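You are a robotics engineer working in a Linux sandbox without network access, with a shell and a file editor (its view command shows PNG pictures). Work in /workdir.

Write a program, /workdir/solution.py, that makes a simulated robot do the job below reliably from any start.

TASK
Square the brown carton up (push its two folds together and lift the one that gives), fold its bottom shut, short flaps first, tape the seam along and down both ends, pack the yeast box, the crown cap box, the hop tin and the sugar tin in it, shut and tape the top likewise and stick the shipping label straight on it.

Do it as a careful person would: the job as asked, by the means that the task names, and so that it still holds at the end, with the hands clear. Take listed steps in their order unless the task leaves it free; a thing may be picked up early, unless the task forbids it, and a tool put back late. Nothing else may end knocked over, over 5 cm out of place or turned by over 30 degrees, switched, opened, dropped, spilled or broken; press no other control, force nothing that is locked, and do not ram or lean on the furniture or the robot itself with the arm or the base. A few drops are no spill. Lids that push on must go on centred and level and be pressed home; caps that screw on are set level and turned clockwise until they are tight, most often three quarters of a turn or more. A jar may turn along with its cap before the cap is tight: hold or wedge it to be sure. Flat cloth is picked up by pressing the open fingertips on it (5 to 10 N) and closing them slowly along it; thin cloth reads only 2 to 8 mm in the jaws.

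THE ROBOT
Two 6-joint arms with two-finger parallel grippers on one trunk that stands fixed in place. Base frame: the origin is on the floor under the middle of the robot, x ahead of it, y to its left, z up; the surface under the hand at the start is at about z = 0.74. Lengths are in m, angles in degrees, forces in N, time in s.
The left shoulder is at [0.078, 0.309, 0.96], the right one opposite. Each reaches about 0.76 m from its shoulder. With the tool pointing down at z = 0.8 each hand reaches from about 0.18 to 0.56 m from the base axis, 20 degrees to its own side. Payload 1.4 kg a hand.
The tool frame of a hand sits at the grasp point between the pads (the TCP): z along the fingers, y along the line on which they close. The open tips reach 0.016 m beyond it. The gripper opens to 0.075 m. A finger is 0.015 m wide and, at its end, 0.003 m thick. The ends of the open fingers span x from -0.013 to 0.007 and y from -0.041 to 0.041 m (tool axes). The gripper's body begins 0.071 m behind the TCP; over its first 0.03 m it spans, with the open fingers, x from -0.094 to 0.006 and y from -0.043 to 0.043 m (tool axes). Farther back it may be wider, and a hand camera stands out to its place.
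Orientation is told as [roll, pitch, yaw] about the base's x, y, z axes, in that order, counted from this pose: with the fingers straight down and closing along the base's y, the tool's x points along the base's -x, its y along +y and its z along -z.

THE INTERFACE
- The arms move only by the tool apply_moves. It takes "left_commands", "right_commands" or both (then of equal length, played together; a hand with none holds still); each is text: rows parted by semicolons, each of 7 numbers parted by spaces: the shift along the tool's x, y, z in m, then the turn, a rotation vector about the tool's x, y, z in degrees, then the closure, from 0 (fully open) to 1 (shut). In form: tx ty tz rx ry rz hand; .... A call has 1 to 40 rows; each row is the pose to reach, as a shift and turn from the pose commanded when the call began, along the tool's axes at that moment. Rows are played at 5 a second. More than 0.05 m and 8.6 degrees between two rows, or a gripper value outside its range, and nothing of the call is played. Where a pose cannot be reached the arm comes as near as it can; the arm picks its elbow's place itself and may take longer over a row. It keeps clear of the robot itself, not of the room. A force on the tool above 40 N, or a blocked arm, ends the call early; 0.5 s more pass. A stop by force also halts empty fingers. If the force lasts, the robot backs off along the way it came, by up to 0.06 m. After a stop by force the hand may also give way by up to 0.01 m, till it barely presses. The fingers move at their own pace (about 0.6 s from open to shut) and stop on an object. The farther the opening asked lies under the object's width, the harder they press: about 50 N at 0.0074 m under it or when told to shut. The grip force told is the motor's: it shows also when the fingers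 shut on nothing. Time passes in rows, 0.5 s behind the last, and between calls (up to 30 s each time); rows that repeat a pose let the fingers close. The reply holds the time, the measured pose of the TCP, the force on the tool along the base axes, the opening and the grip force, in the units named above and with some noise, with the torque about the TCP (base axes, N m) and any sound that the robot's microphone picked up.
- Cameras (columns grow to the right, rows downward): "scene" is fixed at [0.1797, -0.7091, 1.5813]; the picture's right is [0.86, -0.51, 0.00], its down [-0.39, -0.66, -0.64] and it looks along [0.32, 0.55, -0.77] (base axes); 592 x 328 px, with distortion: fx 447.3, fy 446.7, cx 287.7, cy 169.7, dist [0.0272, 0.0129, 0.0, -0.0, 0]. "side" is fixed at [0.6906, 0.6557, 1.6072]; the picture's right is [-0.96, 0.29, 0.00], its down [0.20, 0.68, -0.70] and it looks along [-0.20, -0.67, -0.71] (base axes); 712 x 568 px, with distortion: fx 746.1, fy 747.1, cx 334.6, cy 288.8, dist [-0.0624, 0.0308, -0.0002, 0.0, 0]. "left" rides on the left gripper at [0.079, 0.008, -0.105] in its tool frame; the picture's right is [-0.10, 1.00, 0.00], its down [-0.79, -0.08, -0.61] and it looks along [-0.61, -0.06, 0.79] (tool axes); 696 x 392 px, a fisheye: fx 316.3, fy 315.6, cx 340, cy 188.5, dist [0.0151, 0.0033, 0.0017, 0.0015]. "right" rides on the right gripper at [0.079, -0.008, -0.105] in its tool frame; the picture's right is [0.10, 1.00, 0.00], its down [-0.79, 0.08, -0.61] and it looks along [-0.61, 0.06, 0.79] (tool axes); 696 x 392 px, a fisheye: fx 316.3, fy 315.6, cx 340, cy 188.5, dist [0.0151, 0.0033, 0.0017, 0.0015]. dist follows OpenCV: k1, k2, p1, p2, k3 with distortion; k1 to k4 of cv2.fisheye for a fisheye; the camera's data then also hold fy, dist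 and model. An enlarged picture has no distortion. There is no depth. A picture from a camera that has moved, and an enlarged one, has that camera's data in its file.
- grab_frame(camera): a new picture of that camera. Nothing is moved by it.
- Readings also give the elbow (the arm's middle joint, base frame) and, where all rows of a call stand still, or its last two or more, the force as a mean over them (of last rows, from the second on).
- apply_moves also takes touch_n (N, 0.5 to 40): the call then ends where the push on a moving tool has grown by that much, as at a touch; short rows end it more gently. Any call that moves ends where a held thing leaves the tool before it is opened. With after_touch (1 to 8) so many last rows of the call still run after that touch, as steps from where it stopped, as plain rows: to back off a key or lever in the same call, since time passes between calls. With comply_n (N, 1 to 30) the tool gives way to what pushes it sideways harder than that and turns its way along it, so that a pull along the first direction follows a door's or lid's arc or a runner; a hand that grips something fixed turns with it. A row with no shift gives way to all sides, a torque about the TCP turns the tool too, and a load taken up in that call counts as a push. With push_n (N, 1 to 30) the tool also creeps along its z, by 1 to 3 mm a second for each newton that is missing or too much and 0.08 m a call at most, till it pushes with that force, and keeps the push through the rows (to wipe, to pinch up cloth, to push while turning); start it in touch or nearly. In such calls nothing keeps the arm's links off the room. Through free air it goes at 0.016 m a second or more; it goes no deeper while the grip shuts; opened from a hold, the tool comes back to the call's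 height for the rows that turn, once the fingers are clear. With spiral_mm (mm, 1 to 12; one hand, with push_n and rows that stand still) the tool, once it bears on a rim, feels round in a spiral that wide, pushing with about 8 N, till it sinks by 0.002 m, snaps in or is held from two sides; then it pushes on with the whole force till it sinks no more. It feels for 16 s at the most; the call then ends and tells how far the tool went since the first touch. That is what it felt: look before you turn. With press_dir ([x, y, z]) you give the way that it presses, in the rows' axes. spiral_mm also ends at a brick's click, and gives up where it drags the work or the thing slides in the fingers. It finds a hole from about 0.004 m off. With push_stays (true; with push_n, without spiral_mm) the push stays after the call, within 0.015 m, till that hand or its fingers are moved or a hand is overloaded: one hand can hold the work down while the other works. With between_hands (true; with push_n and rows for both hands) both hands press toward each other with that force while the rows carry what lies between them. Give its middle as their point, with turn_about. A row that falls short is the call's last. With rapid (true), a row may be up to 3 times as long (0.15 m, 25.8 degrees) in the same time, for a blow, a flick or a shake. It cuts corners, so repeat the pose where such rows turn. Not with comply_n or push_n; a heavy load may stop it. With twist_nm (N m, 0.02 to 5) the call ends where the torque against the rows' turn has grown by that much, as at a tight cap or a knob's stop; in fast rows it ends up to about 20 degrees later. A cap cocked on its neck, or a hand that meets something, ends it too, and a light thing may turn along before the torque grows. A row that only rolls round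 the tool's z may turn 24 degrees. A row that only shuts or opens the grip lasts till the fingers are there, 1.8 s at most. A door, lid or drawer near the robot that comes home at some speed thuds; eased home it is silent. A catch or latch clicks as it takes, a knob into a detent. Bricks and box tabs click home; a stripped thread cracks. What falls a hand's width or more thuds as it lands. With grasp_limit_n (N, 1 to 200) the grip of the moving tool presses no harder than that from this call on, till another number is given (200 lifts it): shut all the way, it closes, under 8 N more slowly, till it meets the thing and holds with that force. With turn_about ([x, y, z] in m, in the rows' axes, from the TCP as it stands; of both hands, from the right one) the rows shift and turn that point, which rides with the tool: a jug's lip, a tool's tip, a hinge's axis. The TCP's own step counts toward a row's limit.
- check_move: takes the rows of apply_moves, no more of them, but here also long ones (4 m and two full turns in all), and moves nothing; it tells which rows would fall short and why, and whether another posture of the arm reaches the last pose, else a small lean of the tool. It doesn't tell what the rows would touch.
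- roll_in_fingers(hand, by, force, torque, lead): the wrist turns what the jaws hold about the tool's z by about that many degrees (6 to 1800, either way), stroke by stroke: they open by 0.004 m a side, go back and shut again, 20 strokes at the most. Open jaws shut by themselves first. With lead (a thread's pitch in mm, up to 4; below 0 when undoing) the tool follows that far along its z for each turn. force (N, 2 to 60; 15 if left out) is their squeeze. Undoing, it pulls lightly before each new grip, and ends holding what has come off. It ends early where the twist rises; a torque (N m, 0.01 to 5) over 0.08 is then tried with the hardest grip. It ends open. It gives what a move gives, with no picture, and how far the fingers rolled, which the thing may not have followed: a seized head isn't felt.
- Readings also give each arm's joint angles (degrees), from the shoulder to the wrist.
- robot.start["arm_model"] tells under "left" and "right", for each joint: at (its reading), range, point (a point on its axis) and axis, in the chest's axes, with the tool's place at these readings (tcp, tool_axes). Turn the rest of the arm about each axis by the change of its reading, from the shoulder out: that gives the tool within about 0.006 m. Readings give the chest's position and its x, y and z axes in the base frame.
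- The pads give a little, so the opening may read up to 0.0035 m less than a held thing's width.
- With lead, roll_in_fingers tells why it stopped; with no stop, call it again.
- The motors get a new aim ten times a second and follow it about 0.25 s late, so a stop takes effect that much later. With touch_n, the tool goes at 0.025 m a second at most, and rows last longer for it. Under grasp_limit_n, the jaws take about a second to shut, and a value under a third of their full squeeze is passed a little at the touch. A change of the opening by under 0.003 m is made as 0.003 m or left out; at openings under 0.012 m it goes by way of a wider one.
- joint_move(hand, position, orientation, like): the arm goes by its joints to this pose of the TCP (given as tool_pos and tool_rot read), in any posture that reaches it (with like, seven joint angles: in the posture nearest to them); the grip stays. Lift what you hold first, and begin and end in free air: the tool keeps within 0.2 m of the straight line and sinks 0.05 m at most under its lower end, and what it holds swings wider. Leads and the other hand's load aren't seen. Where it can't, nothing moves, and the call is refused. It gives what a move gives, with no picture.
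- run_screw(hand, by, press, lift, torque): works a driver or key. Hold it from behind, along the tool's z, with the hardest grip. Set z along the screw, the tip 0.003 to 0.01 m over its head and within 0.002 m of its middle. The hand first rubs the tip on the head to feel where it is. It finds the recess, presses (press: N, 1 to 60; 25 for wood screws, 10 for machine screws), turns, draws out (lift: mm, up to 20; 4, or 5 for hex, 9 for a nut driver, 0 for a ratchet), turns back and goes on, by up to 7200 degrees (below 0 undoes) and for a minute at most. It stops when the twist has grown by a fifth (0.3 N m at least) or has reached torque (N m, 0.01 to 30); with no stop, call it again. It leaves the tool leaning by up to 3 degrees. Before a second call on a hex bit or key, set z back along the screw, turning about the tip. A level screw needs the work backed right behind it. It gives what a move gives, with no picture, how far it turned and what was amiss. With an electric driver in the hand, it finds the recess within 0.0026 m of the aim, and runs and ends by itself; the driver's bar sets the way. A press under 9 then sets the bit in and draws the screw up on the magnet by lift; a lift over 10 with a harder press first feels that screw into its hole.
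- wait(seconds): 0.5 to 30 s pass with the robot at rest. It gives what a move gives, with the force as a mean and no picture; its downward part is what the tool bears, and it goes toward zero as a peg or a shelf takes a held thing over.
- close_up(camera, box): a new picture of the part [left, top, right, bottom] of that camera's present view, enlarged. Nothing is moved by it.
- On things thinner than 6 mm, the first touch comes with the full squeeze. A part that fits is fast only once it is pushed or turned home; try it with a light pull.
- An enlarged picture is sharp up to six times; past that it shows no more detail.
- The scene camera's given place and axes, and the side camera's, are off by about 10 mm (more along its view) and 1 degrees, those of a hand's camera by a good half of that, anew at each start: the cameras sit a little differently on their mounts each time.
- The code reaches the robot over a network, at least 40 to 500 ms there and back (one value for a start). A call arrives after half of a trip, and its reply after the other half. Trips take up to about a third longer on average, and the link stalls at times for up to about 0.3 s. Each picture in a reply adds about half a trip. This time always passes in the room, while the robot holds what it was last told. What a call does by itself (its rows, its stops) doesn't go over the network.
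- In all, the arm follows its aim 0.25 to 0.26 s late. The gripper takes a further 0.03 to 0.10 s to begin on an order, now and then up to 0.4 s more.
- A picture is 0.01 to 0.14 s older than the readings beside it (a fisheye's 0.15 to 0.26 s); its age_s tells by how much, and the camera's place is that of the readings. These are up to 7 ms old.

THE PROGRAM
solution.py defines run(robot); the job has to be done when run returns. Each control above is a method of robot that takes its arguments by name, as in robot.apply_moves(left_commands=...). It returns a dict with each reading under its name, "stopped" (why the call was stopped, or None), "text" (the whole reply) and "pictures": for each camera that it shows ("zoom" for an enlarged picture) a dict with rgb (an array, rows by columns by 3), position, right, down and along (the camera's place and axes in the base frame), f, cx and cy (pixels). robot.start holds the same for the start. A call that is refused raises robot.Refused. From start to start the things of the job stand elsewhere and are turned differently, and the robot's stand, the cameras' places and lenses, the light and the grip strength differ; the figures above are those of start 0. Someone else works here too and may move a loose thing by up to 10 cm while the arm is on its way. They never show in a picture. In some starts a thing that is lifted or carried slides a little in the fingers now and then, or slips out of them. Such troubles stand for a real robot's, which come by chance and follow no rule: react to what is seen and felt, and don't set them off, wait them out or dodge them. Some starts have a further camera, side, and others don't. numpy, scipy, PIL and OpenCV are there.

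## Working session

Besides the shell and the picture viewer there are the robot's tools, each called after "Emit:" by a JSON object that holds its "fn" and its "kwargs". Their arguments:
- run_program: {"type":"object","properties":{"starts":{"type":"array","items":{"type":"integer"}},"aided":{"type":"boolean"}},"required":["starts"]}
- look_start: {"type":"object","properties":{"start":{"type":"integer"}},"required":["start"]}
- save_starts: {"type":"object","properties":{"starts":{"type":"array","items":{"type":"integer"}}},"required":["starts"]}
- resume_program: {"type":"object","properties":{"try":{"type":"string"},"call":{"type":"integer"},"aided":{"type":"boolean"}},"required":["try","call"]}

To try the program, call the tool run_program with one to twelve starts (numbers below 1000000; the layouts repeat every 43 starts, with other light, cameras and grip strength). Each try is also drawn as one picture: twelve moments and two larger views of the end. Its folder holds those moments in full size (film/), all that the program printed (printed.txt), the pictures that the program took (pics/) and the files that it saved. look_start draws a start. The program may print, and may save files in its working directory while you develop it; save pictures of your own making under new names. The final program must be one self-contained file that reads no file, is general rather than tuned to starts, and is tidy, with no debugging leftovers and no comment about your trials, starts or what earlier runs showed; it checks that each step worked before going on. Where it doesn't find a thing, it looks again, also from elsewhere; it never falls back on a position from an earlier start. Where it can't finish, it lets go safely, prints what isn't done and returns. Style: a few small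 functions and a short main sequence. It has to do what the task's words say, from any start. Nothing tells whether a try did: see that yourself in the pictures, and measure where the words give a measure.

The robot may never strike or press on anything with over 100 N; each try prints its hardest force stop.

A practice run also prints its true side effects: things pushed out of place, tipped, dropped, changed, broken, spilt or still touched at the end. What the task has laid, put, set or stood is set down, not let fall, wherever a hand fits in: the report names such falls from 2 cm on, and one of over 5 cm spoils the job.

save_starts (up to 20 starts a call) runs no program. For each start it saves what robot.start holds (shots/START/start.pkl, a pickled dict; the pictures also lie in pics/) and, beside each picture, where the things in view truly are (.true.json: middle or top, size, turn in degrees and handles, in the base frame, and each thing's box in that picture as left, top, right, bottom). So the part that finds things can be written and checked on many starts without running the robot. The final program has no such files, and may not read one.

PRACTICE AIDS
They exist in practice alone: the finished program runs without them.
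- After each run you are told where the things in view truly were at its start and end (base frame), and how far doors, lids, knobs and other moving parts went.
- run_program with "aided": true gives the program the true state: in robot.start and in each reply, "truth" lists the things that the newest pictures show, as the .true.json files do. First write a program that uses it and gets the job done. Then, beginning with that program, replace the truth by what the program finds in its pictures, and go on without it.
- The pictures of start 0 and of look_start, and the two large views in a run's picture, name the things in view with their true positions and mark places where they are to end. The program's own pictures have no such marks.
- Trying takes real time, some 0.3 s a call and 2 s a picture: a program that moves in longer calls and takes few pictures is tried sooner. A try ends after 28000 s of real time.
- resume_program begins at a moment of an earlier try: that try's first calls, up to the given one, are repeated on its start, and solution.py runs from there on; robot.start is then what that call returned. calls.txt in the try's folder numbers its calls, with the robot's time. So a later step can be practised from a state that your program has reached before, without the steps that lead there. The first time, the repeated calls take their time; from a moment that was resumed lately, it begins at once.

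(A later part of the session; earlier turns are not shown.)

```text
truly, parts that move: brown carton front bottom flap turns from 90 (shut) to 0 (open) degrees: 0 at the start, -29 to 90.4 on the way, 90 at the end; brown carton left bottom flap turns from 90 (shut) to 0 (open) degrees: 0 at the start, -5 to 157.4 on the way, 91.2 at the end; brown carton back bottom flap turns from 90 (shut) to 0 (open) degrees: 0 at the start, -39.4 to 90.4 on the way, 90 at the end; brown carton left wall turns from 90 (shut) to 0 (open) degrees: 2 at the start, 1.9 to 131.7 on the way, 87.7 at the end; brown carton back wall turns from 90 (shut) to 0 (open) degrees: 178 at the start, 48.3 to 178 on the way, 92.3 at the end; brown carton right bottom flap turns from 90 (shut) to 0 (open) degrees: -0 at the start, -4.2 to 156.6 on the way, 89.7 at the end; brown carton right wall turns from 90 (shut) to 0 (open) degrees: 2 at the start, 2 to 131.7 on the way, 87.7 at the end; brown carton front top flap turns from 90 (shut) to 0 (open) degrees: 0 at the start, -32.9 to 90.4 on the way, 90.2 at the end

start 103: the program ran to its end; ended at 1130 s after 504 calls; force stops 0; side effects: none; picture: runs/074_start103/film.png
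truly, at the start (base frame, m): brown carton middle [0.504, 0.02, 0.742], turned -93.0 degrees; yeast box middle [0.342, 0.17, 0.755], turned 38.0 degrees; brown carton inside top [0.46, 0.022, 0.828], turned -93.0 degrees; crown cap box middle [0.439, 0.327, 0.76], turned 108.0 degrees; hop tin middle [0.34, 0.302, 0.76], turned -53.0 degrees; sugar tin middle [0.549, 0.269, 0.759], turned 16.0 degrees; shipping label middle [0.686, -0.395, 0.815], turned -62.0 degrees; brown carton back bottom flap middle [0.402, -0.145, 0.752], turned to 0.0 degrees (shut 90.0, open 0.0); brown carton right bottom flap middle [0.404, -0.18, 0.745], turned to -0.0 degrees (shut 90.0, open 0.0); brown carton front bottom flap middle [0.411, 0.025, 0.742], turned to 0.0 degrees (shut 90.0, open 0.0); brown carton left bottom flap middle [0.416, 0.059, 0.749], turned to 0.0 degrees (shut 90.0, open 0.0); brown carton back wall middle [0.496, -0.15, 0.752], turned to 178.0 degrees (shut 90.0, open 0.0); brown carton right wall middle [0.494, -0.185, 0.745], turned to 2.0 degrees (shut 90.0, open 0.0); brown carton left wall middle [0.506, 0.055, 0.749], turned to 2.0 degrees (shut 90.0, open 0.0); brown carton back top flap middle [0.589, -0.155, 0.752], turned to 0.0 degrees (shut 90.0, open 0.0); brown carton right top flap middle [0.584, -0.19, 0.745], turned to -0.0 degrees (shut 90.0, open 0.0)
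truly, at the end (base frame, m): brown carton middle [0.452, 0.103, 0.792], turned -16.0 degrees; yeast box middle [0.428, -0.016, 0.762], turned -15.0 degrees; brown carton inside top [0.428, 0.02, 0.748], turned -16.0 degrees; crown cap box middle [0.441, 0.047, 0.767], turned 164.0 degrees; hop tin middle [0.422, -0.011, 0.797], turned -69.0 degrees; sugar tin middle [0.441, 0.049, 0.806], turned -105.0 degrees; shipping label middle [0.453, 0.059, 0.845], turned -106.0 degrees; brown carton left top flap middle [0.356, 0.042, 0.835], turned to 95.6 degrees (shut 90.0, open 0.0); brown carton front top flap middle [0.44, 0.062, 0.843], turned to 90.4 degrees (shut 90.0, open 0.0); brown carton left wall middle [0.314, 0.052, 0.792], turned to 87.7 degrees (shut 90.0, open 0.0); brown carton back top flap middle [0.422, -0.024, 0.843], turned to 90.1 degrees (shut 90.0, open 0.0); brown carton back wall middle [0.41, -0.065, 0.792], turned to 92.3 degrees (shut 90.0, open 0.0); brown carton left bottom flap middle [0.356, 0.042, 0.745], turned to 89.7 degrees (shut 90.0, open 0.0); brown carton front bottom flap middle [0.44, 0.062, 0.742], turned to 90.0 degrees (shut 90.0, open 0.0); brown carton right top flap middle [0.507, -0.004, 0.835], turned to 95.1 degrees (shut 90.0, open 0.0); red tape gun middle [0.449, -0.501, 0.769], turned 5.0 degrees
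truly, parts that move: brown carton back bottom flap turns from 90 (shut) to 0 (open) degrees: 0 at the start, -38.9 to 90.4 on the way, 90 at the end; brown carton right bottom flap turns from 90 (shut) to 0 (open) degrees: -0 at the start, -2.9 to 157.7 on the way, 89.7 at the end; brown carton front bottom flap turns from 90 (shut) to 0 (open) degrees: 0 at the start, -31.5 to 90.4 on the way, 90 at the end; brown carton left bottom flap turns from 90 (shut) to 0 (open) degrees: 0 at the start, -5.3 to 157.8 on the way, 89.7 at the end; brown carton back wall turns from 90 (shut) to 0 (open) degrees: 178 at the start, 47.8 to 178 on the way, 92.3 at the end; brown carton right wall turns from 90 (shut) to 0 (open) degrees: 2 at the start, 2 to 132.2 on the way, 87.7 at the end; brown carton left wall turns from 90 (shut) to 0 (open) degrees: 2 at the start, 1.9 to 132.2 on the way, 87.7 at the end; brown carton back top flap turns from 90 (shut) to 0 (open) degrees: 0 at the start, -35 to 90.5 on the way, 90.1 at the end

start 88: the program ran to its end; ended at 182 s after 167 calls; force stops 0; side effects: none; picture: runs/074_start88/film.png
truly, at the start (base frame, m): brown carton middle [0.496, 0.079, 0.742], turned -99.0 degrees; yeast box middle [0.494, 0.394, 0.755], turned 126.0 degrees; brown carton inside top [0.452, 0.086, 0.828], turned -99.0 degrees; crown cap box middle [0.531, 0.267, 0.76], turned 29.0 degrees; hop tin middle [0.261, 0.242, 0.76], turned 68.0 degrees; sugar tin middle [0.365, 0.364, 0.759], turned -146.0 degrees; shipping label middle [0.602, -0.32, 0.815], turned -124.0 degrees; brown carton back bottom flap middle [0.377, -0.075, 0.752], turned to 0.0 degrees (shut 90.0, open 0.0); brown carton back wall middle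 [0.47, -0.089, 0.752], turned to 178.0 degrees (shut 90.0, open 0.0); brown carton front bottom flap middle [0.404, 0.093, 0.742], turned to 0.0 degrees (shut 90.0, open 0.0); brown carton left bottom flap middle [0.413, 0.127, 0.749], turned to 0.0 degrees (shut 90.0, open 0.0); brown carton left wall middle [0.502, 0.113, 0.749], turned to 2.0 degrees (shut 90.0, open 0.0); brown carton back top flap middle [0.563, -0.104, 0.752], turned to 0.0 degrees (shut 90.0, open 0.0); brown carton front top flap middle [0.589, 0.064, 0.742], turned to 0.0 degrees (shut 90.0, open 0.0); brown carton left top flap middle [0.591, 0.099, 0.749], turned to 0.0 degrees (shut 90.0, open 0.0)
truly, at the end (base frame, m): brown carton middle [0.496, 0.079, 0.742], turned -99.0 degrees; yeast box middle [0.494, 0.394, 0.755], turned 126.0 degrees; brown carton inside top [0.452, 0.086, 0.828], turned -99.0 degrees; crown cap box middle [0.531, 0.267, 0.76], turned 29.0 degrees; hop tin middle [0.261, 0.242, 0.76], turned 68.0 degrees; sugar tin middle [0.365, 0.364, 0.759], turned -146.0 degrees; shipping label middle [0.602, -0.32, 0.815], turned -124.0 degrees; brown carton right bottom flap middle [0.376, -0.11, 0.745], turned to -0.0 degrees (shut 90.0, open 0.0); brown carton left bottom flap middle [0.413, 0.127, 0.749], turned to 0.0 degrees (shut 90.0, open 0.0); red tape gun middle [0.399, -0.448, 0.769], turned 5.0 degrees; brown carton back bottom flap middle [0.377, -0.075, 0.752], turned to 0.0 degrees (shut 90.0, open 0.0); brown carton front bottom flap middle [0.404, 0.093, 0.742], turned to 0.0 degrees (shut 90.0, open 0.0); brown carton right wall middle [0.465, -0.124, 0.745], turned to 2.0 degrees (shut 90.0, open 0.0); brown carton back wall middle [0.47, -0.089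, 0.752], turned to 178.0 degrees (shut 90.0, open 0.0); brown carton left wall middle [0.502, 0.113, 0.749], turned to 2.0 degrees (shut 90.0, open 0.0); brown carton right top flap middle [0.553, -0.138, 0.745], turned to -0.0 degrees (shut 90.0, open 0.0)
truly, parts that move: brown carton back bottom flap turns from 90 (shut) to 0 (open) degrees: 0 at the start, 0 to 0 on the way, 0 at the end; brown carton back wall turns from 90 (shut) to 0 (open) degrees: 178 at the start, 178 to 178 on the way, 178 at the end; brown carton front bottom flap turns from 90 (shut) to 0 (open) degrees: 0 at the start, 0 to 0 on the way, 0 at the end; brown carton left bottom flap turns from 90 (shut) to 0 (open) degrees: 0 at the start, 0 to 0 on the way, 0 at the end; brown carton left wall turns from 90 (shut) to 0 (open) degrees: 2 at the start, 2 to 2 on the way, 2 at the end; brown carton back top flap turns from 90 (shut) to 0 (open) degrees: 0 at the start, 0 to 0 on the way, 0 at the end; brown carton front top flap turns from 90 (shut) to 0 (open) degrees: 0 at the start, 0 to 0 on the way, 0 at the end; brown carton left top flap turns from 90 (shut) to 0 (open) degrees: 0 at the start, 0 to 0 on the way, 0 at the end
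Not done: looking round, making room, squaring the carton up, opening the long bottom flaps out, folding the short bottom flaps, folding the long bottom flaps, taping the bottom, turning the carton over, opening the long top flaps out, packing, folding the short top flaps, folding the long top flaps, taping the top, putting the tape gun back, sticking the label on

start 91: the program ran to its end; ended at 952 s after 554 calls; force stops 0; side effects: none; picture: runs/074_start91/film.png
truly, at the start (base frame, m): brown carton middle [0.48, -0.025, 0.742], turned -90.0 degrees; yeast box middle [0.635, 0.355, 0.755], turned -146.0 degrees; brown carton inside top [0.435, -0.025, 0.828], turned -90.0 degrees; crown cap box middle [0.475, 0.292, 0.76], turned 67.0 degrees; hop tin middle [0.674, 0.058, 0.76], turned -66.0 degrees; sugar tin middle [0.636, 0.208, 0.759], turned 87.0 degrees; shipping label middle [0.665, -0.38, 0.815], turned -90.0 degrees; brown carton back bottom flap middle [0.386, -0.195, 0.752], turned to 0.0 degrees (shut 90.0, open 0.0); brown carton front bottom flap middle [0.386, -0.025, 0.742], turned to 0.0 degrees (shut 90.0, open 0.0); brown carton left bottom flap middle [0.39, 0.01, 0.749], turned to 0.0 degrees (shut 90.0, open 0.0); brown carton right bottom flap middle [0.39, -0.23, 0.745], turned to -0.0 degrees (shut 90.0, open 0.0); brown carton back wall middle [0.48, -0.195, 0.752], turned to 178.0 degrees (shut 90.0, open 0.0); brown carton left wall middle [0.48, 0.01, 0.749], turned to 2.0 degrees (shut 90.0, open 0.0); brown carton right wall middle [0.48, -0.23, 0.745], turned to 2.0 degrees (shut 90.0, open 0.0); brown carton back top flap middle [0.574, -0.195, 0.752], turned to 0.0 degrees (shut 90.0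, open 0.0); brown carton front top flap middle [0.574, -0.025, 0.742], turned to 0.0 degrees (shut 90.0, open 0.0)
truly, at the end (base frame, m): brown carton middle [0.441, 0.111, 0.792], turned -17.0 degrees; yeast box middle [0.405, -0.005, 0.761], turned 165.0 degrees; brown carton inside top [0.416, 0.028, 0.748], turned -17.0 degrees; crown cap box middle [0.427, 0.057, 0.767], turned -16.0 degrees; hop tin middle [0.413, -0.005, 0.795], turned -69.0 degrees; sugar tin middle [0.434, 0.054, 0.806], turned 70.0 degrees; shipping label middle [0.434, 0.067, 0.845], turned -108.0 degrees; brown carton left top flap middle [0.344, 0.051, 0.835], turned to 95.0 degrees (shut 90.0, open 0.0); brown carton front top flap middle [0.429, 0.07, 0.843], turned to 90.4 degrees (shut 90.0, open 0.0); brown carton left wall middle [0.303, 0.062, 0.792], turned to 87.7 degrees (shut 90.0, open 0.0); brown carton back top flap middle [0.41, -0.016, 0.843], turned to 90.1 degrees (shut 90.0, open 0.0); brown carton back wall middle [0.398, -0.057, 0.792], turned to 92.3 degrees (shut 90.0, open 0.0); brown carton left bottom flap middle [0.344, 0.051, 0.745], turned to 89.7 degrees (shut 90.0, open 0.0); brown carton front bottom flap middle [0.429, 0.07, 0.742], turned to 90.0 degrees (shut 90.0, open 0.0); brown carton right top flap middle [0.494, 0.003, 0.836], turned to 94.7 degrees (shut 90.0, open 0.0); brown carton back bottom flap middle [0.41, -0.016, 0.742], turned to 90.0 degrees (shut 90.0, open 0.0)
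truly, parts that move: brown carton back bottom flap turns from 90 (shut) to 0 (open) degrees: 0 at the start, -37.3 to 90.4 on the way, 90 at the end; brown carton front bottom flap turns from 90 (shut) to 0 (open) degrees: 0 at the start, -31.9 to 90.4 on the way, 90 at the end; brown carton left bottom flap turns from 90 (shut) to 0 (open) degrees: 0 at the start, -5.4 to 156.8 on the way, 89.7 at the end; brown carton right bottom flap turns from 90 (shut) to 0 (open) degrees: -0 at the start, -4 to 157.3 on the way, 89.8 at the end; brown carton back wall turns from 90 (shut) to 0 (open) degrees: 178 at the start, 49.2 to 178 on the way, 92.3 at the end; brown carton left wall turns from 90 (shut) to 0 (open) degrees: 2 at the start, 2 to 130.8 on the way, 87.7 at the end; brown carton right wall turns from 90 (shut) to 0 (open) degrees: 2 at the start, 2 to 130.8 on the way, 87.7 at the end; brown carton back top flap turns from 90 (shut) to 0 (open) degrees: 0 at the start, -34.6 to 90.4 on the way, 90.1 at the end

start 95: the program ran to its end; ended at 1022 s after 508 calls; force stops 0; side effects: none; picture: runs/074_start95/film.png
truly, at the start (base frame, m): brown carton middle [0.461, 0.0, 0.742], turned -100.0 degrees; yeast box middle [0.372, 0.401, 0.755], turned 63.0 degrees; brown carton inside top [0.417, 0.007, 0.828], turned -100.0 degrees; crown cap box middle [0.5, 0.331, 0.76], turned -133.0 degrees; hop tin middle [0.566, 0.194, 0.76], turned 170.0 degrees; sugar tin middle [0.463, 0.428, 0.759], turned -166.0 degrees; shipping label middle [0.709, -0.298, 0.815], turned -91.0 degrees; brown carton back bottom flap middle [0.34, -0.152, 0.752], turned to 0.0 degrees (shut 90.0, open 0.0); brown carton front bottom flap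 middle [0.369, 0.016, 0.742], turned to 0.0 degrees (shut 90.0, open 0.0); brown carton left bottom flap middle [0.378, 0.05, 0.749], turned to 0.0 degrees (shut 90.0, open 0.0); brown carton right bottom flap middle [0.338, -0.187, 0.745], turned to -0.0 degrees (shut 90.0, open 0.0); brown carton back wall middle [0.433, -0.168, 0.752], turned to 178.0 degrees (shut 90.0, open 0.0); brown carton left wall middle [0.467, 0.034, 0.749], turned to 2.0 degrees (shut 90.0, open 0.0); brown carton back top flap middle [0.525, -0.184, 0.752], turned to 0.0 degrees (shut 90.0, open 0.0); brown carton front top flap middle [0.554, -0.016, 0.742], turned to 0.0 degrees (shut 90.0, open 0.0); brown carton left top flap middle [0.556, 0.019, 0.749], turned to 0.0 degrees (shut 90.0, open 0.0)
truly, at the end (base frame, m): brown carton middle [0.457, 0.104, 0.792], turned -17.0 degrees; yeast box middle [0.429, -0.014, 0.762], turned -16.0 degrees; brown carton inside top [0.432, 0.021, 0.748], turned -17.0 degrees; crown cap box middle [0.447, 0.049, 0.765], turned 164.0 degrees; hop tin middle [0.425, -0.01, 0.797], turned 3.0 degrees; sugar tin middle [0.445, 0.054, 0.804], turned 179.0 degrees; shipping label middle [0.451, 0.053, 0.845], turned -108.0 degrees; brown carton left top flap middle [0.36, 0.044, 0.835], turned to 95.4 degrees (shut 90.0, open 0.0); brown carton front top flap middle [0.445, 0.062, 0.843], turned to 90.4 degrees (shut 90.0, open 0.0); brown carton left wall middle [0.319, 0.054, 0.792], turned to 87.7 degrees (shut 90.0, open 0.0); brown carton back top flap middle [0.426, -0.023, 0.843], turned to 90.2 degrees (shut 90.0, open 0.0); brown carton back wall middle [0.414, -0.065, 0.792], turned to 92.3 degrees (shut 90.0, open 0.0); brown carton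 left bottom flap middle [0.36, 0.044, 0.745], turned to 89.7 degrees (shut 90.0, open 0.0); brown carton front bottom flap middle [0.445, 0.062, 0.742], turned to 90.0 degrees (shut 90.0, open 0.0); brown carton right top flap middle [0.51, -0.005, 0.835], turned to 95.4 degrees (shut 90.0, open 0.0); red tape gun middle [0.498, -0.45, 0.769], turned 5.0 degrees
truly, parts that move: brown carton back bottom flap turns from 90 (shut) to 0 (open) degrees: 0 at the start, -41.4 to 90.4 on the way, 90 at the end; brown carton front bottom flap turns from 90 (shut) to 0 (open) degrees: 0 at the start, -30 to 90.4 on the way, 90 at the end; brown carton left bottom flap turns from 90 (shut) to 0 (open) degrees: 0 at the start, -4.9 to 157 on the way, 89.7 at the end; brown carton right bottom flap turns from 90 (shut) to 0 (open) degrees: -0 at the start, -2.2 to 157.3 on the way, 89.8 at the end; brown carton back wall turns from 90 (shut) to 0 (open) degrees: 178 at the start, 49.6 to 178 on the way, 92.3 at the end; brown carton left wall turns from 90 (shut) to 0 (open) degrees: 2 at the start, 1.9 to 130.4 on the way, 87.7 at the end; brown carton back top flap turns from 90 (shut) to 0 (open) degrees: 0 at the start, -33.8 to 90.5 on the way, 90.2 at the end; brown carton front top flap turns from 90 (shut) to 0 (open) degrees: 0 at the start, -36.5 to 90.4 on the way, 90.4 at the end

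start 114: the program ran to its end; ended at 1145 s after 667 calls; force stops 0; side effects: none; picture: runs/074_start114/film.png
truly, at the start (base frame, m): brown carton middle [0.497, -0.087, 0.742], turned -100.0 degrees; yeast box middle [0.725, 0.022, 0.755], turned -97.0 degrees; brown carton inside top [0.453, -0.079, 0.828], turned -100.0 degrees; crown cap box middle [0.435, 0.313, 0.76], turned 45.0 degrees; hop tin middle [0.461, 0.122, 0.76], turned -89.0 degrees; sugar tin middle [0.575, 0.268, 0.759], turned 26.0 degrees; shipping label middle [0.671, -0.38, 0.815], turned -112.0 degrees; brown carton back bottom flap middle [0.374, -0.238, 0.752], turned to 0.0 degrees (shut 90.0, open 0.0); brown carton right bottom flap middle [0.372, -0.273, 0.745], turned to -0.0 degrees (shut 90.0, open 0.0); brown carton front bottom flap middle [0.405, -0.071, 0.742], turned to 0.0 degrees (shut 90.0, open 0.0); brown carton back wall middle [0.467, -0.255, 0.752], turned to 178.0 degrees (shut 90.0, open 0.0); brown carton left bottom flap middle [0.415, -0.037, 0.749], turned to 0.0 degrees (shut 90.0, open 0.0); brown carton right wall middle [0.46, -0.289, 0.745], turned to 2.0 degrees (shut 90.0, open 0.0); brown carton left wall middle [0.504, -0.053, 0.749], turned to 2.0 degrees (shut 90.0, open 0.0); brown carton back top flap middle [0.559, -0.272, 0.752], turned to 0.0 degrees (shut 90.0, open 0.0); brown carton right top flap middle [0.549, -0.305, 0.745], turned to -0.0 degrees (shut 90.0, open 0.0)
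truly, at the end (base frame, m): brown carton middle [0.439, 0.107, 0.792], turned -16.0 degrees; yeast box middle [0.415, -0.012, 0.762], turned 165.0 degrees; brown carton inside top [0.415, 0.023, 0.748], turned -16.0 degrees; crown cap box middle [0.43, 0.049, 0.765], turned -16.0 degrees; sugar tin middle [0.428, 0.049, 0.804], turned 10.0 degrees; shipping label middle [0.429, 0.06, 0.845], turned -107.0 degrees; brown carton left top flap middle [0.343, 0.045, 0.835], turned to 95.4 degrees (shut 90.0, open 0.0); brown carton front top flap middle [0.427, 0.065, 0.843], turned to 90.4 degrees (shut 90.0, open 0.0); brown carton left wall middle [0.301, 0.055, 0.792], turned to 87.7 degrees (shut 90.0, open 0.0); brown carton back top flap middle [0.41, -0.021, 0.843], turned to 90.2 degrees (shut 90.0, open 0.0); brown carton back wall middle [0.398, -0.062, 0.792], turned to 92.3 degrees (shut 90.0, open 0.0); brown carton left bottom flap middle [0.343, 0.045, 0.745], turned to 89.7 degrees (shut 90.0, open 0.0); brown carton front bottom flap middle [0.427, 0.065, 0.742], turned to 90.0 degrees (shut 90.0, open 0.0); brown carton right top flap middle [0.494, -0.001, 0.836], turned to 94.8 degrees (shut 90.0, open 0.0); brown carton back bottom flap middle [0.41, -0.021, 0.742], turned to 90.0 degrees (shut 90.0, open 0.0)
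truly, parts that move: brown carton back bottom flap turns from 90 (shut) to 0 (open) degrees: 0 at the start, -38.6 to 90.4 on the way, 90 at the end; brown carton right bottom flap turns from 90 (shut) to 0 (open) degrees: -0 at the start, -2.2 to 157.3 on the way, 89.7 at the end; brown carton front bottom flap turns from 90 (shut) to 0 (open) degrees: 0 at the start, -34.5 to 90.4 on the way, 90 at the end; brown carton back wall turns from 90 (shut) to 0 (open) degrees: 178 at the start, 49 to 178 on the way, 92.3 at the end; brown carton left bottom flap turns from 90 (shut) to 0 (open) degrees: 0 at the start, -5.3 to 156.1 on the way, 89.7 at the end; brown carton right wall turns from 90 (shut) to 0 (open) degrees: 2 at the start, 2 to 131 on the way, 87.7 at the end; brown carton left wall turns from 90 (shut) to 0 (open) degrees: 2 at the start, 1.9 to 131 on the way, 87.7 at the end; brown carton back top flap turns from 90 (shut) to 0 (open) degrees: 0 at the start, -37.8 to 90.4 on the way, 90.2 at the end

start 128: the program ran to its end; ended at 993 s after 541 calls; force stops 0; side effects: none; picture: runs/074_start128/film.png
truly, at the start (base frame, m): brown carton middle [0.382, -0.098, 0.742], turned -97.0 degrees; yeast box middle [0.434, 0.106, 0.755], turned 161.0 degrees; brown carton inside top [0.338, -0.092, 0.828], turned -97.0 degrees; crown cap box middle [0.314, 0.169, 0.76], turned -39.0 degrees; hop tin middle [0.61, -0.149, 0.76], turned -78.0 degrees; sugar tin middle [0.556, 0.09, 0.759], turned 133.0 degrees; shipping label middle [0.69, -0.413, 0.815], turned -69.0 degrees; brown carton back bottom flap middle [0.27, -0.256, 0.752], turned to 0.0 degrees (shut 90.0, open 0.0); brown carton left bottom flap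 middle [0.297, -0.052, 0.749], turned to 0.0 degrees (shut 90.0, open 0.0); brown carton front bottom flap middle [0.289, -0.087, 0.742], turned to 0.0 degrees (shut 90.0, open 0.0); brown carton back wall middle [0.363, -0.266, 0.752], turned to 178.0 degrees (shut 90.0, open 0.0); brown carton left wall middle [0.386, -0.063, 0.749], turned to 2.0 degrees (shut 90.0, open 0.0); brown carton right bottom flap middle [0.269, -0.291, 0.745], turned to -0.0 degrees (shut 90.0, open 0.0); brown carton right wall middle [0.359, -0.301, 0.745], turned to 2.0 degrees (shut 90.0, open 0.0); brown carton back top flap middle [0.456, -0.277, 0.752], turned to 0.0 degrees (shut 90.0, open 0.0); brown carton left top flap middle [0.476, -0.073, 0.749], turned to 0.0 degrees (shut 90.0, open 0.0)
truly, at the end (base frame, m): brown carton middle [0.45, 0.11, 0.792], turned -17.0 degrees; yeast box middle [0.426, -0.009, 0.761], turned 164.0 degrees; brown carton inside top [0.425, 0.027, 0.748], turned -17.0 degrees; crown cap box middle [0.44, 0.055, 0.765], turned -15.0 degrees; hop tin middle [0.422, -0.005, 0.795], turned -94.0 degrees; sugar tin middle [0.442, 0.055, 0.805], turned 117.0 degrees; shipping label middle [0.444, 0.068, 0.845], turned -108.0 degrees; brown carton left top flap middle [0.353, 0.05, 0.835], turned to 95.0 degrees (shut 90.0, open 0.0); brown carton front top flap middle [0.438, 0.069, 0.843], turned to 90.3 degrees (shut 90.0, open 0.0); brown carton left wall middle [0.312, 0.061, 0.792], turned to 87.7 degrees (shut 90.0, open 0.0); brown carton back top flap middle [0.419, -0.017, 0.843], turned to 90.2 degrees (shut 90.0, open 0.0); brown carton back wall middle [0.407, -0.058, 0.792], turned to 92.3 degrees (shut 90.0, open 0.0); brown carton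 left bottom flap middle [0.354, 0.05, 0.746], turned to 90.7 degrees (shut 90.0, open 0.0); brown carton front bottom flap middle [0.438, 0.069, 0.742], turned to 90.0 degrees (shut 90.0, open 0.0); brown carton right top flap middle [0.504, 0.002, 0.835], turned to 94.9 degrees (shut 90.0, open 0.0); brown carton back bottom flap middle [0.419, -0.017, 0.742], turned to 90.0 degrees (shut 90.0, open 0.0)
truly, parts that move: brown carton back bottom flap turns from 90 (shut) to 0 (open) degrees: 0 at the start, -36.1 to 90.4 on the way, 90 at the end; brown carton left bottom flap turns from 90 (shut) to 0 (open) degrees: 0 at the start, -4.5 to 157.4 on the way, 90.7 at the end; brown carton front bottom flap turns from 90 (shut) to 0 (open) degrees: 0 at the start, -34.2 to 90.4 on the way, 90 at the end; brown carton back wall turns from 90 (shut) to 0 (open) degrees: 178 at the start, 48.2 to 178 on the way, 92.3 at the end; brown carton left wall turns from 90 (shut) to 0 (open) degrees: 2 at the start, 1.9 to 131.8 on the way, 87.7 at the end; brown carton right bottom flap turns from 90 (shut) to 0 (open) degrees: -0 at the start, -4.6 to 157.1 on the way, 89.7 at the end; brown carton right wall turns from 90 (shut) to 0 (open) degrees: 2 at the start, 2 to 131.8 on the way, 87.7 at the end; brown carton back top flap turns from 90 (shut) to 0 (open) degrees: 0 at the start, -32.8 to 90.5 on the way, 90.2 at the end

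start 89: the program ran to its end; ended at 874 s after 516 calls; force stops 0; side effects: none; picture: runs/074_start89/film.png
truly, at the start (base frame, m): brown carton middle [0.33, 0.075, 0.742], turned -90.0 degrees; yeast box middle [0.226, 0.296, 0.755], turned 98.0 degrees; brown carton inside top [0.285, 0.075, 0.828], turned -90.0 degrees; crown cap box middle [0.295, 0.454, 0.76], turned -67.0 degrees; hop tin middle [0.445, 0.276, 0.76], turned 141.0 degrees; sugar tin middle [0.546, 0.201, 0.759], turned -51.0 degrees; shipping label middle [0.515, -0.28, 0.815], turned -90.0 degrees; brown carton back bottom flap middle [0.236, -0.095, 0.752], turned to 0.0 degrees (shut 90.0, open 0.0); brown carton back wall middle [0.33, -0.095, 0.752], turned to 178.0 degrees (shut 90.0, open 0.0); brown carton front bottom flap middle [0.236, 0.075, 0.742], turned to 0.0 degrees (shut 90.0, open 0.0); brown carton right bottom flap middle [0.24, -0.13, 0.745], turned to -0.0 degrees (shut 90.0, open 0.0); brown carton left bottom flap middle [0.24, 0.11, 0.749], turned to 0.0 degrees (shut 90.0, open 0.0); brown carton right wall middle [0.33, -0.13, 0.745], turned to 2.0 degrees (shut 90.0, open 0.0); brown carton left wall middle [0.33, 0.11, 0.749], turned to 2.0 degrees (shut 90.0, open 0.0); brown carton back top flap middle [0.424, -0.095, 0.752], turned to 0.0 degrees (shut 90.0, open 0.0); brown carton front top flap middle [0.424, 0.075, 0.742], turned to 0.0 degrees (shut 90.0, open 0.0)
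truly, at the end (base frame, m): brown carton middle [0.432, 0.105, 0.792], turned -16.0 degrees; yeast box middle [0.396, -0.011, 0.761], turned -13.0 degrees; brown carton inside top [0.408, 0.021, 0.748], turned -16.0 degrees; crown cap box middle [0.421, 0.046, 0.767], turned -16.0 degrees; sugar tin middle [0.422, 0.049, 0.806], turned -66.0 degrees; shipping label middle [0.424, 0.058, 0.845], turned -107.0 degrees; brown carton left top flap middle [0.336, 0.043, 0.835], turned to 95.1 degrees (shut 90.0, open 0.0); brown carton front top flap middle [0.42, 0.063, 0.843], turned to 90.4 degrees (shut 90.0, open 0.0); red tape gun middle [0.344, -0.398, 0.769], turned 5.0 degrees; brown carton left wall middle [0.294, 0.053, 0.792], turned to 87.7 degrees (shut 90.0, open 0.0); brown carton back top flap middle [0.402, -0.022, 0.843], turned to 90.1 degrees (shut 90.0, open 0.0); brown carton back wall middle [0.391, -0.064, 0.792], turned to 92.3 degrees (shut 90.0, open 0.0); label feeder middle [0.541, -0.28, 0.777], turned -90.0 degrees; brown carton left bottom flap middle [0.336, 0.043, 0.745], turned to 89.7 degrees (shut 90.0, open 0.0); brown carton right top flap middle [0.487, -0.003, 0.835], turned to 95.2 degrees (shut 90.0, open 0.0); brown carton back bottom flap middle [0.402, -0.022, 0.742], turned to 90.0 degrees (shut 90.0, open 0.0)
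truly, parts that move: brown carton back bottom flap turns from 90 (shut) to 0 (open) degrees: 0 at the start, -35.4 to 90.4 on the way, 90 at the end; brown carton back wall turns from 90 (shut) to 0 (open) degrees: 178 at the start, 49.4 to 178 on the way, 92.3 at the end; brown carton front bottom flap turns from 90 (shut) to 0 (open) degrees: 0 at the start, -34.4 to 90.4 on the way, 90.1 at the end; brown carton right bottom flap turns from 90 (shut) to 0 (open) degrees: -0 at the start, -3.5 to 157.2 on the way, 89.7 at the end; brown carton left bottom flap turns from 90 (shut) to 0 (open) degrees: 0 at the start, -4.8 to 156.7 on the way, 89.7 at the end; brown carton right wall turns from 90 (shut) to 0 (open) degrees: 2 at the start, 2 to 130.6 on the way, 87.7 at the end; brown carton left wall turns from 90 (shut) to 0 (open) degrees: 2 at the start, 1.9 to 130.6 on the way, 87.7 at the end; brown carton back top flap turns from 90 (shut) to 0 (open) degrees: 0 at the start, -41.3 to 90.4 on the way, 90.1 at the end

start 111: the program ran to its end; ended at 844 s after 552 calls; force stops 0; side effects: none; picture: runs/074_start111/film.png
truly, at the start (base frame, m): brown carton middle [0.428, -0.124, 0.742], turned -97.0 degrees; yeast box middle [0.409, 0.311, 0.755], turned -126.0 degrees; brown carton inside top [0.384, -0.119, 0.828], turned -97.0 degrees; crown cap box middle [0.399, 0.169, 0.76], turned -21.0 degrees; hop tin middle [0.264, 0.193, 0.76], turned 39.0 degrees; sugar tin middle [0.57, 0.085, 0.759], turned 118.0 degrees; shipping label middle [0.607, -0.429, 0.815], turned -115.0 degrees; brown carton front bottom flap middle [0.335, -0.113, 0.742], turned to 0.0 degrees (shut 90.0, open 0.0); brown carton left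 bottom flap middle [0.343, -0.078, 0.749], turned to 0.0 degrees (shut 90.0, open 0.0); brown carton back bottom flap middle [0.314, -0.281, 0.752], turned to 0.0 degrees (shut 90.0, open 0.0); brown carton left wall middle [0.432, -0.089, 0.749], turned to 2.0 degrees (shut 90.0, open 0.0); brown carton back wall middle [0.408, -0.293, 0.752], turned to 178.0 degrees (shut 90.0, open 0.0); brown carton right bottom flap middle [0.314, -0.317, 0.745], turned to -0.0 degrees (shut 90.0, open 0.0); brown carton right wall middle [0.403, -0.328, 0.745], turned to 2.0 degrees (shut 90.0, open 0.0); brown carton left top flap middle [0.522, -0.1, 0.749], turned to 0.0 degrees (shut 90.0, open 0.0); brown carton front top flap middle [0.521, -0.135, 0.742], turned to 0.0 degrees (shut 90.0, open 0.0)
truly, at the end (base frame, m): brown carton middle [0.447, -0.015, 0.792], turned -91.0 degrees; yeast box middle [0.323, -0.024, 0.761], turned 92.0 degrees; brown carton inside top [0.36, -0.013, 0.748], turned -91.0 degrees; crown cap box middle [0.393, -0.016, 0.804], turned -91.0 degrees; hop tin middle [0.387, -0.008, 0.764], turned -52.0 degrees; sugar tin middle [0.327, -0.014, 0.794], turned 25.0 degrees; shipping label middle [0.607, -0.429, 0.815], turned -115.0 degrees; brown carton right top flap middle [0.357, -0.138, 0.882], turned to -0.2 degrees (shut 90.0, open 0.0); brown carton left top flap middle [0.362, 0.106, 0.882], turned to -0.1 degrees (shut 90.0, open 0.0); brown carton back top flap middle [0.263, -0.017, 0.885], turned to -13.5 degrees (shut 90.0, open 0.0); brown carton right wall middle [0.357, -0.138, 0.792], turned to 87.7 degrees (shut 90.0, open 0.0); brown carton left wall middle [0.362, 0.106, 0.792], turned to 87.7 degrees (shut 90.0, open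 0.0); brown carton front top flap middle [0.458, -0.015, 0.885], turned to -15.6 degrees (shut 90.0, open 0.0); brown carton right bottom flap middle [0.356, -0.095, 0.746], turned to 90.0 degrees (shut 90.0, open 0.0); brown carton back wall middle [0.273, -0.017, 0.792], turned to 92.3 degrees (shut 90.0, open 0.0); brown carton left bottom flap middle [0.363, 0.062, 0.746], turned to 90.0 degrees (shut 90.0, open 0.0)
truly, parts that move: brown carton front bottom flap turns from 90 (shut) to 0 (open) degrees: 0 at the start, -31.4 to 90.4 on the way, 90.2 at the end; brown carton left bottom flap turns from 90 (shut) to 0 (open) degrees: 0 at the start, -5.7 to 157.2 on the way, 90 at the end; brown carton back bottom flap turns from 90 (shut) to 0 (open) degrees: 0 at the start, -38.3 to 90.4 on the way, 90.1 at the end; brown carton left wall turns from 90 (shut) to 0 (open) degrees: 2 at the start, 2 to 132.3 on the way, 87.7 at the end; brown carton back wall turns from 90 (shut) to 0 (open) degrees: 178 at the start, 47.7 to 178 on the way, 92.3 at the end; brown carton right bottom flap turns from 90 (shut) to 0 (open) degrees: -0 at the start, -3.8 to 157.3 on the way, 90 at the end; brown carton right wall turns from 90 (shut) to 0 (open) degrees: 2 at the start, 2 to 132.3 on the way, 87.7 at the end; brown carton left top flap turns from 90 (shut) to 0 (open) degrees: 0 at the start, -0.1 to 0 on the way, -0.1 at the end
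Not done: packing, folding the short top flaps, folding the long top flaps, taping the top, putting the tape gun back, sticking the label on

start 118: the program ran to its end; ended at 1057 s after 524 calls; force stops 0; side effects: none; picture: runs/074_start118/film.png
truly, at the start (base frame, m): brown carton middle [0.332, 0.025, 0.742], turned -70.0 degrees; yeast box middle [0.443, 0.306, 0.755], turned -57.0 degrees; brown carton inside top [0.29, 0.009, 0.828], turned -70.0 degrees; crown cap box middle [0.305, 0.427, 0.76], turned -23.0 degrees; hop tin middle [0.565, 0.089, 0.76], turned 115.0 degrees; sugar tin middle [0.524, 0.178, 0.759], turned -61.0 degrees; shipping label middle [0.642, -0.249, 0.815], turned -117.0 degrees; brown carton back bottom flap middle [0.303, -0.167, 0.752], turned to 0.0 degrees (shut 90.0, open 0.0); brown carton back wall middle [0.391, -0.135, 0.752], turned to 178.0 degrees (shut 90.0, open 0.0); brown carton front bottom flap middle [0.244, -0.008, 0.742], turned to 0.0 degrees (shut 90.0, open 0.0); brown carton back top flap middle [0.479, -0.102, 0.752], turned to 0.0 degrees (shut 90.0, open 0.0); brown carton left bottom flap middle [0.235, 0.026, 0.749], turned to 0.0 degrees (shut 90.0, open 0.0); brown carton left wall middle [0.32, 0.058, 0.749], turned to 2.0 degrees (shut 90.0, open 0.0); brown carton front top flap middle [0.42, 0.057, 0.742], turned to 0.0 degrees (shut 90.0, open 0.0); brown carton left top flap middle [0.404, 0.089, 0.749], turned to 0.0 degrees (shut 90.0, open 0.0); red tape gun middle [0.399, -0.448, 0.769], turned 5.0 degrees
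truly, at the end (base frame, m): brown carton middle [0.452, 0.103, 0.792], turned -18.0 degrees; yeast box middle [0.424, -0.015, 0.762], turned -17.0 degrees; brown carton inside top [0.426, 0.021, 0.748], turned -18.0 degrees; crown cap box middle [0.441, 0.048, 0.767], turned -17.0 degrees; hop tin middle [0.422, -0.012, 0.797], turned 144.0 degrees; sugar tin middle [0.443, 0.048, 0.806], turned -79.0 degrees; shipping label middle [0.446, 0.056, 0.845], turned -110.0 degrees; brown carton left top flap middle [0.355, 0.045, 0.835], turned to 95.3 degrees (shut 90.0, open 0.0); brown carton front top flap middle [0.439, 0.062, 0.843], turned to 90.4 degrees (shut 90.0, open 0.0); brown carton left wall middle [0.313, 0.056, 0.792], turned to 87.7 degrees (shut 90.0, open 0.0); brown carton back top flap middle [0.419, -0.023, 0.843], turned to 90.2 degrees (shut 90.0, open 0.0); brown carton back wall middle [0.406, -0.064, 0.792], turned to 92.3 degrees (shut 90.0, open 0.0); red tape gun middle [0.398, -0.451, 0.769], turned 5.0 degrees; brown carton left bottom flap middle [0.355, 0.045, 0.745], turned to 89.7 degrees (shut 90.0, open 0.0); brown carton right top flap middle [0.504, -0.006, 0.835], turned to 95.0 degrees (shut 90.0, open 0.0); brown carton front bottom flap middle [0.439, 0.062, 0.742], turned to 90.0 degrees (shut 90.0, open 0.0)
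truly, parts that move: brown carton back bottom flap turns from 90 (shut) to 0 (open) degrees: 0 at the start, -32.4 to 90.5 on the way, 90 at the end; brown carton back wall turns from 90 (shut) to 0 (open) degrees: 178 at the start, 45 to 178 on the way, 92.3 at the end; brown carton front bottom flap turns from 90 (shut) to 0 (open) degrees: 0 at the start, -32.2 to 90.5 on the way, 90 at the end; brown carton back top flap turns from 90 (shut) to 0 (open) degrees: 0 at the start, -33.7 to 90.5 on the way, 90.2 at the end; brown carton left bottom flap turns from 90 (shut) to 0 (open) degrees: 0 at the start, -5.6 to 157.1 on the way, 89.7 at the end; brown carton left wall turns from 90 (shut) to 0 (open) degrees: 2 at the start, 2 to 135 on the way, 87.7 at the end; brown carton front top flap turns from 90 (shut) to 0 (open) degrees: 0 at the start, -37 to 90.4 on the way, 90.4 at the end; brown carton left top flap turns from 90 (shut) to 0 (open) degrees: 0 at the start, 0 to 157.4 on the way, 95.3 at the end
```

```bash
cd /workdir; for s in 82 83 84 103 88 91 95 114 128 89 111 118; do echo $s; grep "TROUBLE\|GAVE" runs/074_start$s/log.txt | cut -c1-160; done; grep -v play runs/074_start88/log.txt | head -24 | cut -c1-200; grep -n "STEP 9" runs/074_start111/log.txt; sed -n '/STEP 9/,$p' runs/074_start111/log.txt | grep -v "play\|snap" | cut -c1-200 | head -70
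```

```text
82
83
84
[59 96s] TROUBLE stopped in row 8 (left hand): the held thing left the tool; the commanded pose is now the measured one
103
88
[25 24s] TROUBLE the fingertips were not seen
[57 60s] TROUBLE the fingertips were not seen
[89 94s] TROUBLE the fingertips were not seen
[121 130s] TROUBLE the fingertips were not seen
[153 165s] TROUBLE the fingertips were not seen
[154 165s] GAVE UP survey
91
[58 87s] TROUBLE the hop tin was not found again
95
114
[84 139s] TROUBLE the yeast box could not be gripped
[540 935s] TROUBLE the tape gun was not found again
128
89
111
[41 60s] TROUBLE stopped in row 4 (left hand): the held thing left the tool; the commanded pose is now the measured one
[88 119s] TROUBLE the sugar tin was not found again
[382 634s] TROUBLE stopped in row 5 (left hand): the held thing left the tool; the commanded pose is now the measured one
[445 724s] TROUBLE the sugar tin was not found again
[473 752s] TROUBLE the sugar tin was not found again
[501 779s] TROUBLE the sugar tin was not found again
[529 807s] TROUBLE the sugar tin was not found again
[530 807s] GAVE UP pack
118
[0 0s] STEP 0 survey
[25 24s] TROUBLE the fingertips were not seen
[26 24s]    snap s026_survey_trouble bw178 lw2 rw2
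[57 60s] TROUBLE the fingertips were not seen
[58 60s]    snap s058_survey_trouble bw178 lw2 rw2
[89 94s] TROUBLE the fingertips were not seen
[90 94s]    snap s090_survey_trouble bw178 lw2 rw2
[121 130s] TROUBLE the fingertips were not seen
[122 130s]    snap s122_survey_trouble bw178 lw2 rw2
[153 165s] TROUBLE the fingertips were not seen
[154 165s]    snap s154_survey_trouble bw178 lw2 rw2
[154 165s] cpu 4
[154 165s] GAVE UP survey
[155 165s]    snap s155_survey_gaveup bw178 lw2 rw2
359:[356 588s] STEP 9 pack
[356 588s] STEP 9 pack
[360 591s]   find carton [0.79] 0.79 (362 -17) (89 87 -12 1 -14 4) moved (0 0) ERR (2 0) -0 btf-14 bw92 ftf-16 lw88 rbf92 rw88
[360 591s] grip yeast box (0, 0, 0)
[362 597s]   find yeast box [0.71] 0.71 (410 313) (54) moved (3 1) ERR (2 2) 0 
[371 618s] inside yeast box 0.084
[373 619s] inside crown cap box 0.000
[377 622s]   find carton [0.8] 0.80 (357 -17) (89 87 -12 1 -14 4) moved (-5 0) ERR (1 0) -0 btf-14 bw92 ftf-16 lw88 rbf90 rw88
[377 622s] grip crown cap box (0, 0, 0)
[379 626s]   find crown cap box [0.44] 0.44 (292 355) (0) moved (-2 4) ERR (8 -4) -1 
[382 634s] TROUBLE stopped in row 5 (left hand): the held thing left the tool; the commanded pose is now the measured one
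[402 653s]   find carton [0.87] 0.87 (357 -16) (89 87 -12 -1 -14 4) moved (0 1) ERR (1 1) -0 btf-14 bw92 ftf-16 lw88 rbf90 rw88
[402 653s]   find tape gun [0.84] 0.84 (495 -365) (52) moved (2 -1) ERR (1 -1) -1 
[402 653s]   find label [0.84] 0.84 (603 -428) (-25) moved (0 0) ERR (-2 1) 0 
[402 653s]   find crown cap box [0.35] 0.35 (300 361) (-10) moved (8 7) ERR (8 9) -7 
[402 653s]   find hop tin [0.7] 0.70 (278 271) (90) moved (2 0) ERR (-5 -83) 53 
[402 653s]   find sugar tin [0.73] 0.73 (278 273) (0) moved (0 0) ERR (1 1) -27 
[404 657s] inside crown cap box 0.000
[408 660s]   find carton [0.83] 0.83 (357 -17) (89 87 -12 1 -14 3) moved (0 -1) ERR (1 0) -0 btf-14 bw92 ftf-16 lw88 rbf90 rw88
[408 660s] grip crown cap box (0, 0, 0)
[410 664s]   find crown cap box [0.47] 0.47 (300 356) (-2) moved (0 -5) ERR (8 3) 1 
[410 664s] grip crown cap box (0, 0, 0)
[412 666s]   find crown cap box [0.43] 0.40 (300 345) (-3) moved (0 -11) ERR (9 -7) 0 
[421 685s] inside crown cap box 0.152
[425 688s]   find carton [0.84] 0.84 (359 -17) (88 87 -12 1 -14 4) moved (2 0) ERR (1 0) -1 btf-14 bw92 ftf-16 lw88 rbf90 rw88
[425 688s] grip hop tin (0, 0, 0)
[427 694s]   find hop tin [0.48] 0.48 (279 278) (90) moved (1 7) ERR (-106 287) -38 
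[436 716s] inside hop tin 0.020
[440 719s]   find carton [0.84] 0.84 (359 -17) (88 87 -12 1 -14 4) moved (0 0) ERR (1 0) -1 btf-14 bw92 ftf-16 lw88 rbf90 rw88
[440 719s] grip sugar tin (45, 0, 0)
[442 724s]   find sugar tin [0.0] 0.00 0 moved 0  
[445 724s]   find sugar tin [0.13, 0.13] 0.00 0 moved 0  
[445 724s] TROUBLE the sugar tin was not found again
[465 744s]   find carton [0.89] 0.89 (358 -17) (89 87 -12 -1 -14 4) moved (-1 0) ERR (0 0) -0 btf-14 bw92 ftf-16 lw88 rbf90 rw88
[465 744s]   find tape gun [0.84] 0.84 (495 -366) (52) moved (0 0) ERR (1 -1) -1 
[465 744s]   find label [0.84] 0.84 (603 -429) (-25) moved (0 0) ERR (-2 1) 0 
[465 744s]   find sugar tin [0.0, 0.26, 0.26, 0.22, 0.22, 0.02, 0.13] 0.00 0 moved 0  
[468 744s]   find carton [0.84] 0.84 (359 -17) (88 87 -12 1 -14 4) moved (1 0) ERR (1 -1) -1 btf-14 bw92 ftf-16 lw88 rbf90 rw88
[468 744s] grip sugar tin (45, 0, 0)
[470 752s]   find sugar tin [0.0] 0.00 0 moved 0  
[473 752s]   find sugar tin [0.12, 0.12, 0.11, 0.12, 0.13] 0.00 0 moved 0  
[473 752s] TROUBLE the sugar tin was not found again
[493 772s]   find carton [0.88] 0.88 (358 -17) (88 87 -12 -1 -14 4) moved (0 0) ERR (0 0) -1 btf-14 bw92 ftf-16 lw88 rbf90 rw88
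[493 772s]   find tape gun [0.84] 0.84 (494 -366) (52) moved (0 0) ERR (1 -2) -1 
[493 772s]   find label [0.84] 0.84 (603 -429) (-25) moved (0 0) ERR (-2 1) -0 
[493 772s]   find sugar tin [0.0, 0.29, 0.26, 0.0, 0.03, 0.22, 0.21] 0.00 0 moved 0  
[496 772s]   find carton [0.83] 0.83 (359 -17) (88 87 -12 1 -14 4) moved (1 0) ERR (1 0) -1 btf-14 bw92 ftf-16 lw88 rbf90 rw88
[496 772s] grip sugar tin (45, 0, 0)
[498 779s]   find sugar tin [0.0] 0.00 0 moved 0  
[501 779s]   find sugar tin [0.13, 0.12, 0.12] 0.00 0 moved 0  
[501 779s] TROUBLE the sugar tin was not found again
[521 800s]   find carton [0.88] 0.88 (359 -16) (88 87 -12 -1 -14 4) moved (0 0) ERR (1 0) -1 btf-14 bw92 ftf-16 lw88 rbf90 rw88
[521 800s]   find tape gun [0.84] 0.84 (494 -366) (52) moved (0 0) ERR (1 -1) -1 
[521 800s]   find label [0.84] 0.84 (603 -429) (-25) moved (0 0) ERR (-2 1) -0 
[521 800s]   find sugar tin [0.0, 0.29, 0.29, 0.06, 0.23, 0.01, 0.0] 0.00 0 moved 0  
[524 800s]   find carton [0.84] 0.84 (359 -17) (88 87 -12 1 -14 4) moved (0 0) ERR (1 0) -1 btf-14 bw92 ftf-16 lw88 rbf90 rw88
[524 800s] grip sugar tin (45, 0, 0)
[526 807s]   find sugar tin [0.0] 0.00 0 moved 0  
[529 807s]   find sugar tin [0.13, 0.13, 0.12, 0.13] 0.00 0 moved 0  
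[529 807s] TROUBLE the sugar tin was not found again
[530 807s] cpu 11
[530 807s] GAVE UP pack
[539 821s]   find tape gun [0.67] 0.67 (494 -364) (53) moved (-1 1) ERR (0 0) -0 
[546 835s]   find tape gun [0.6] 0.60 (533 -588) (4) moved (-3 -3) ERR (-5 -3) -1 
```

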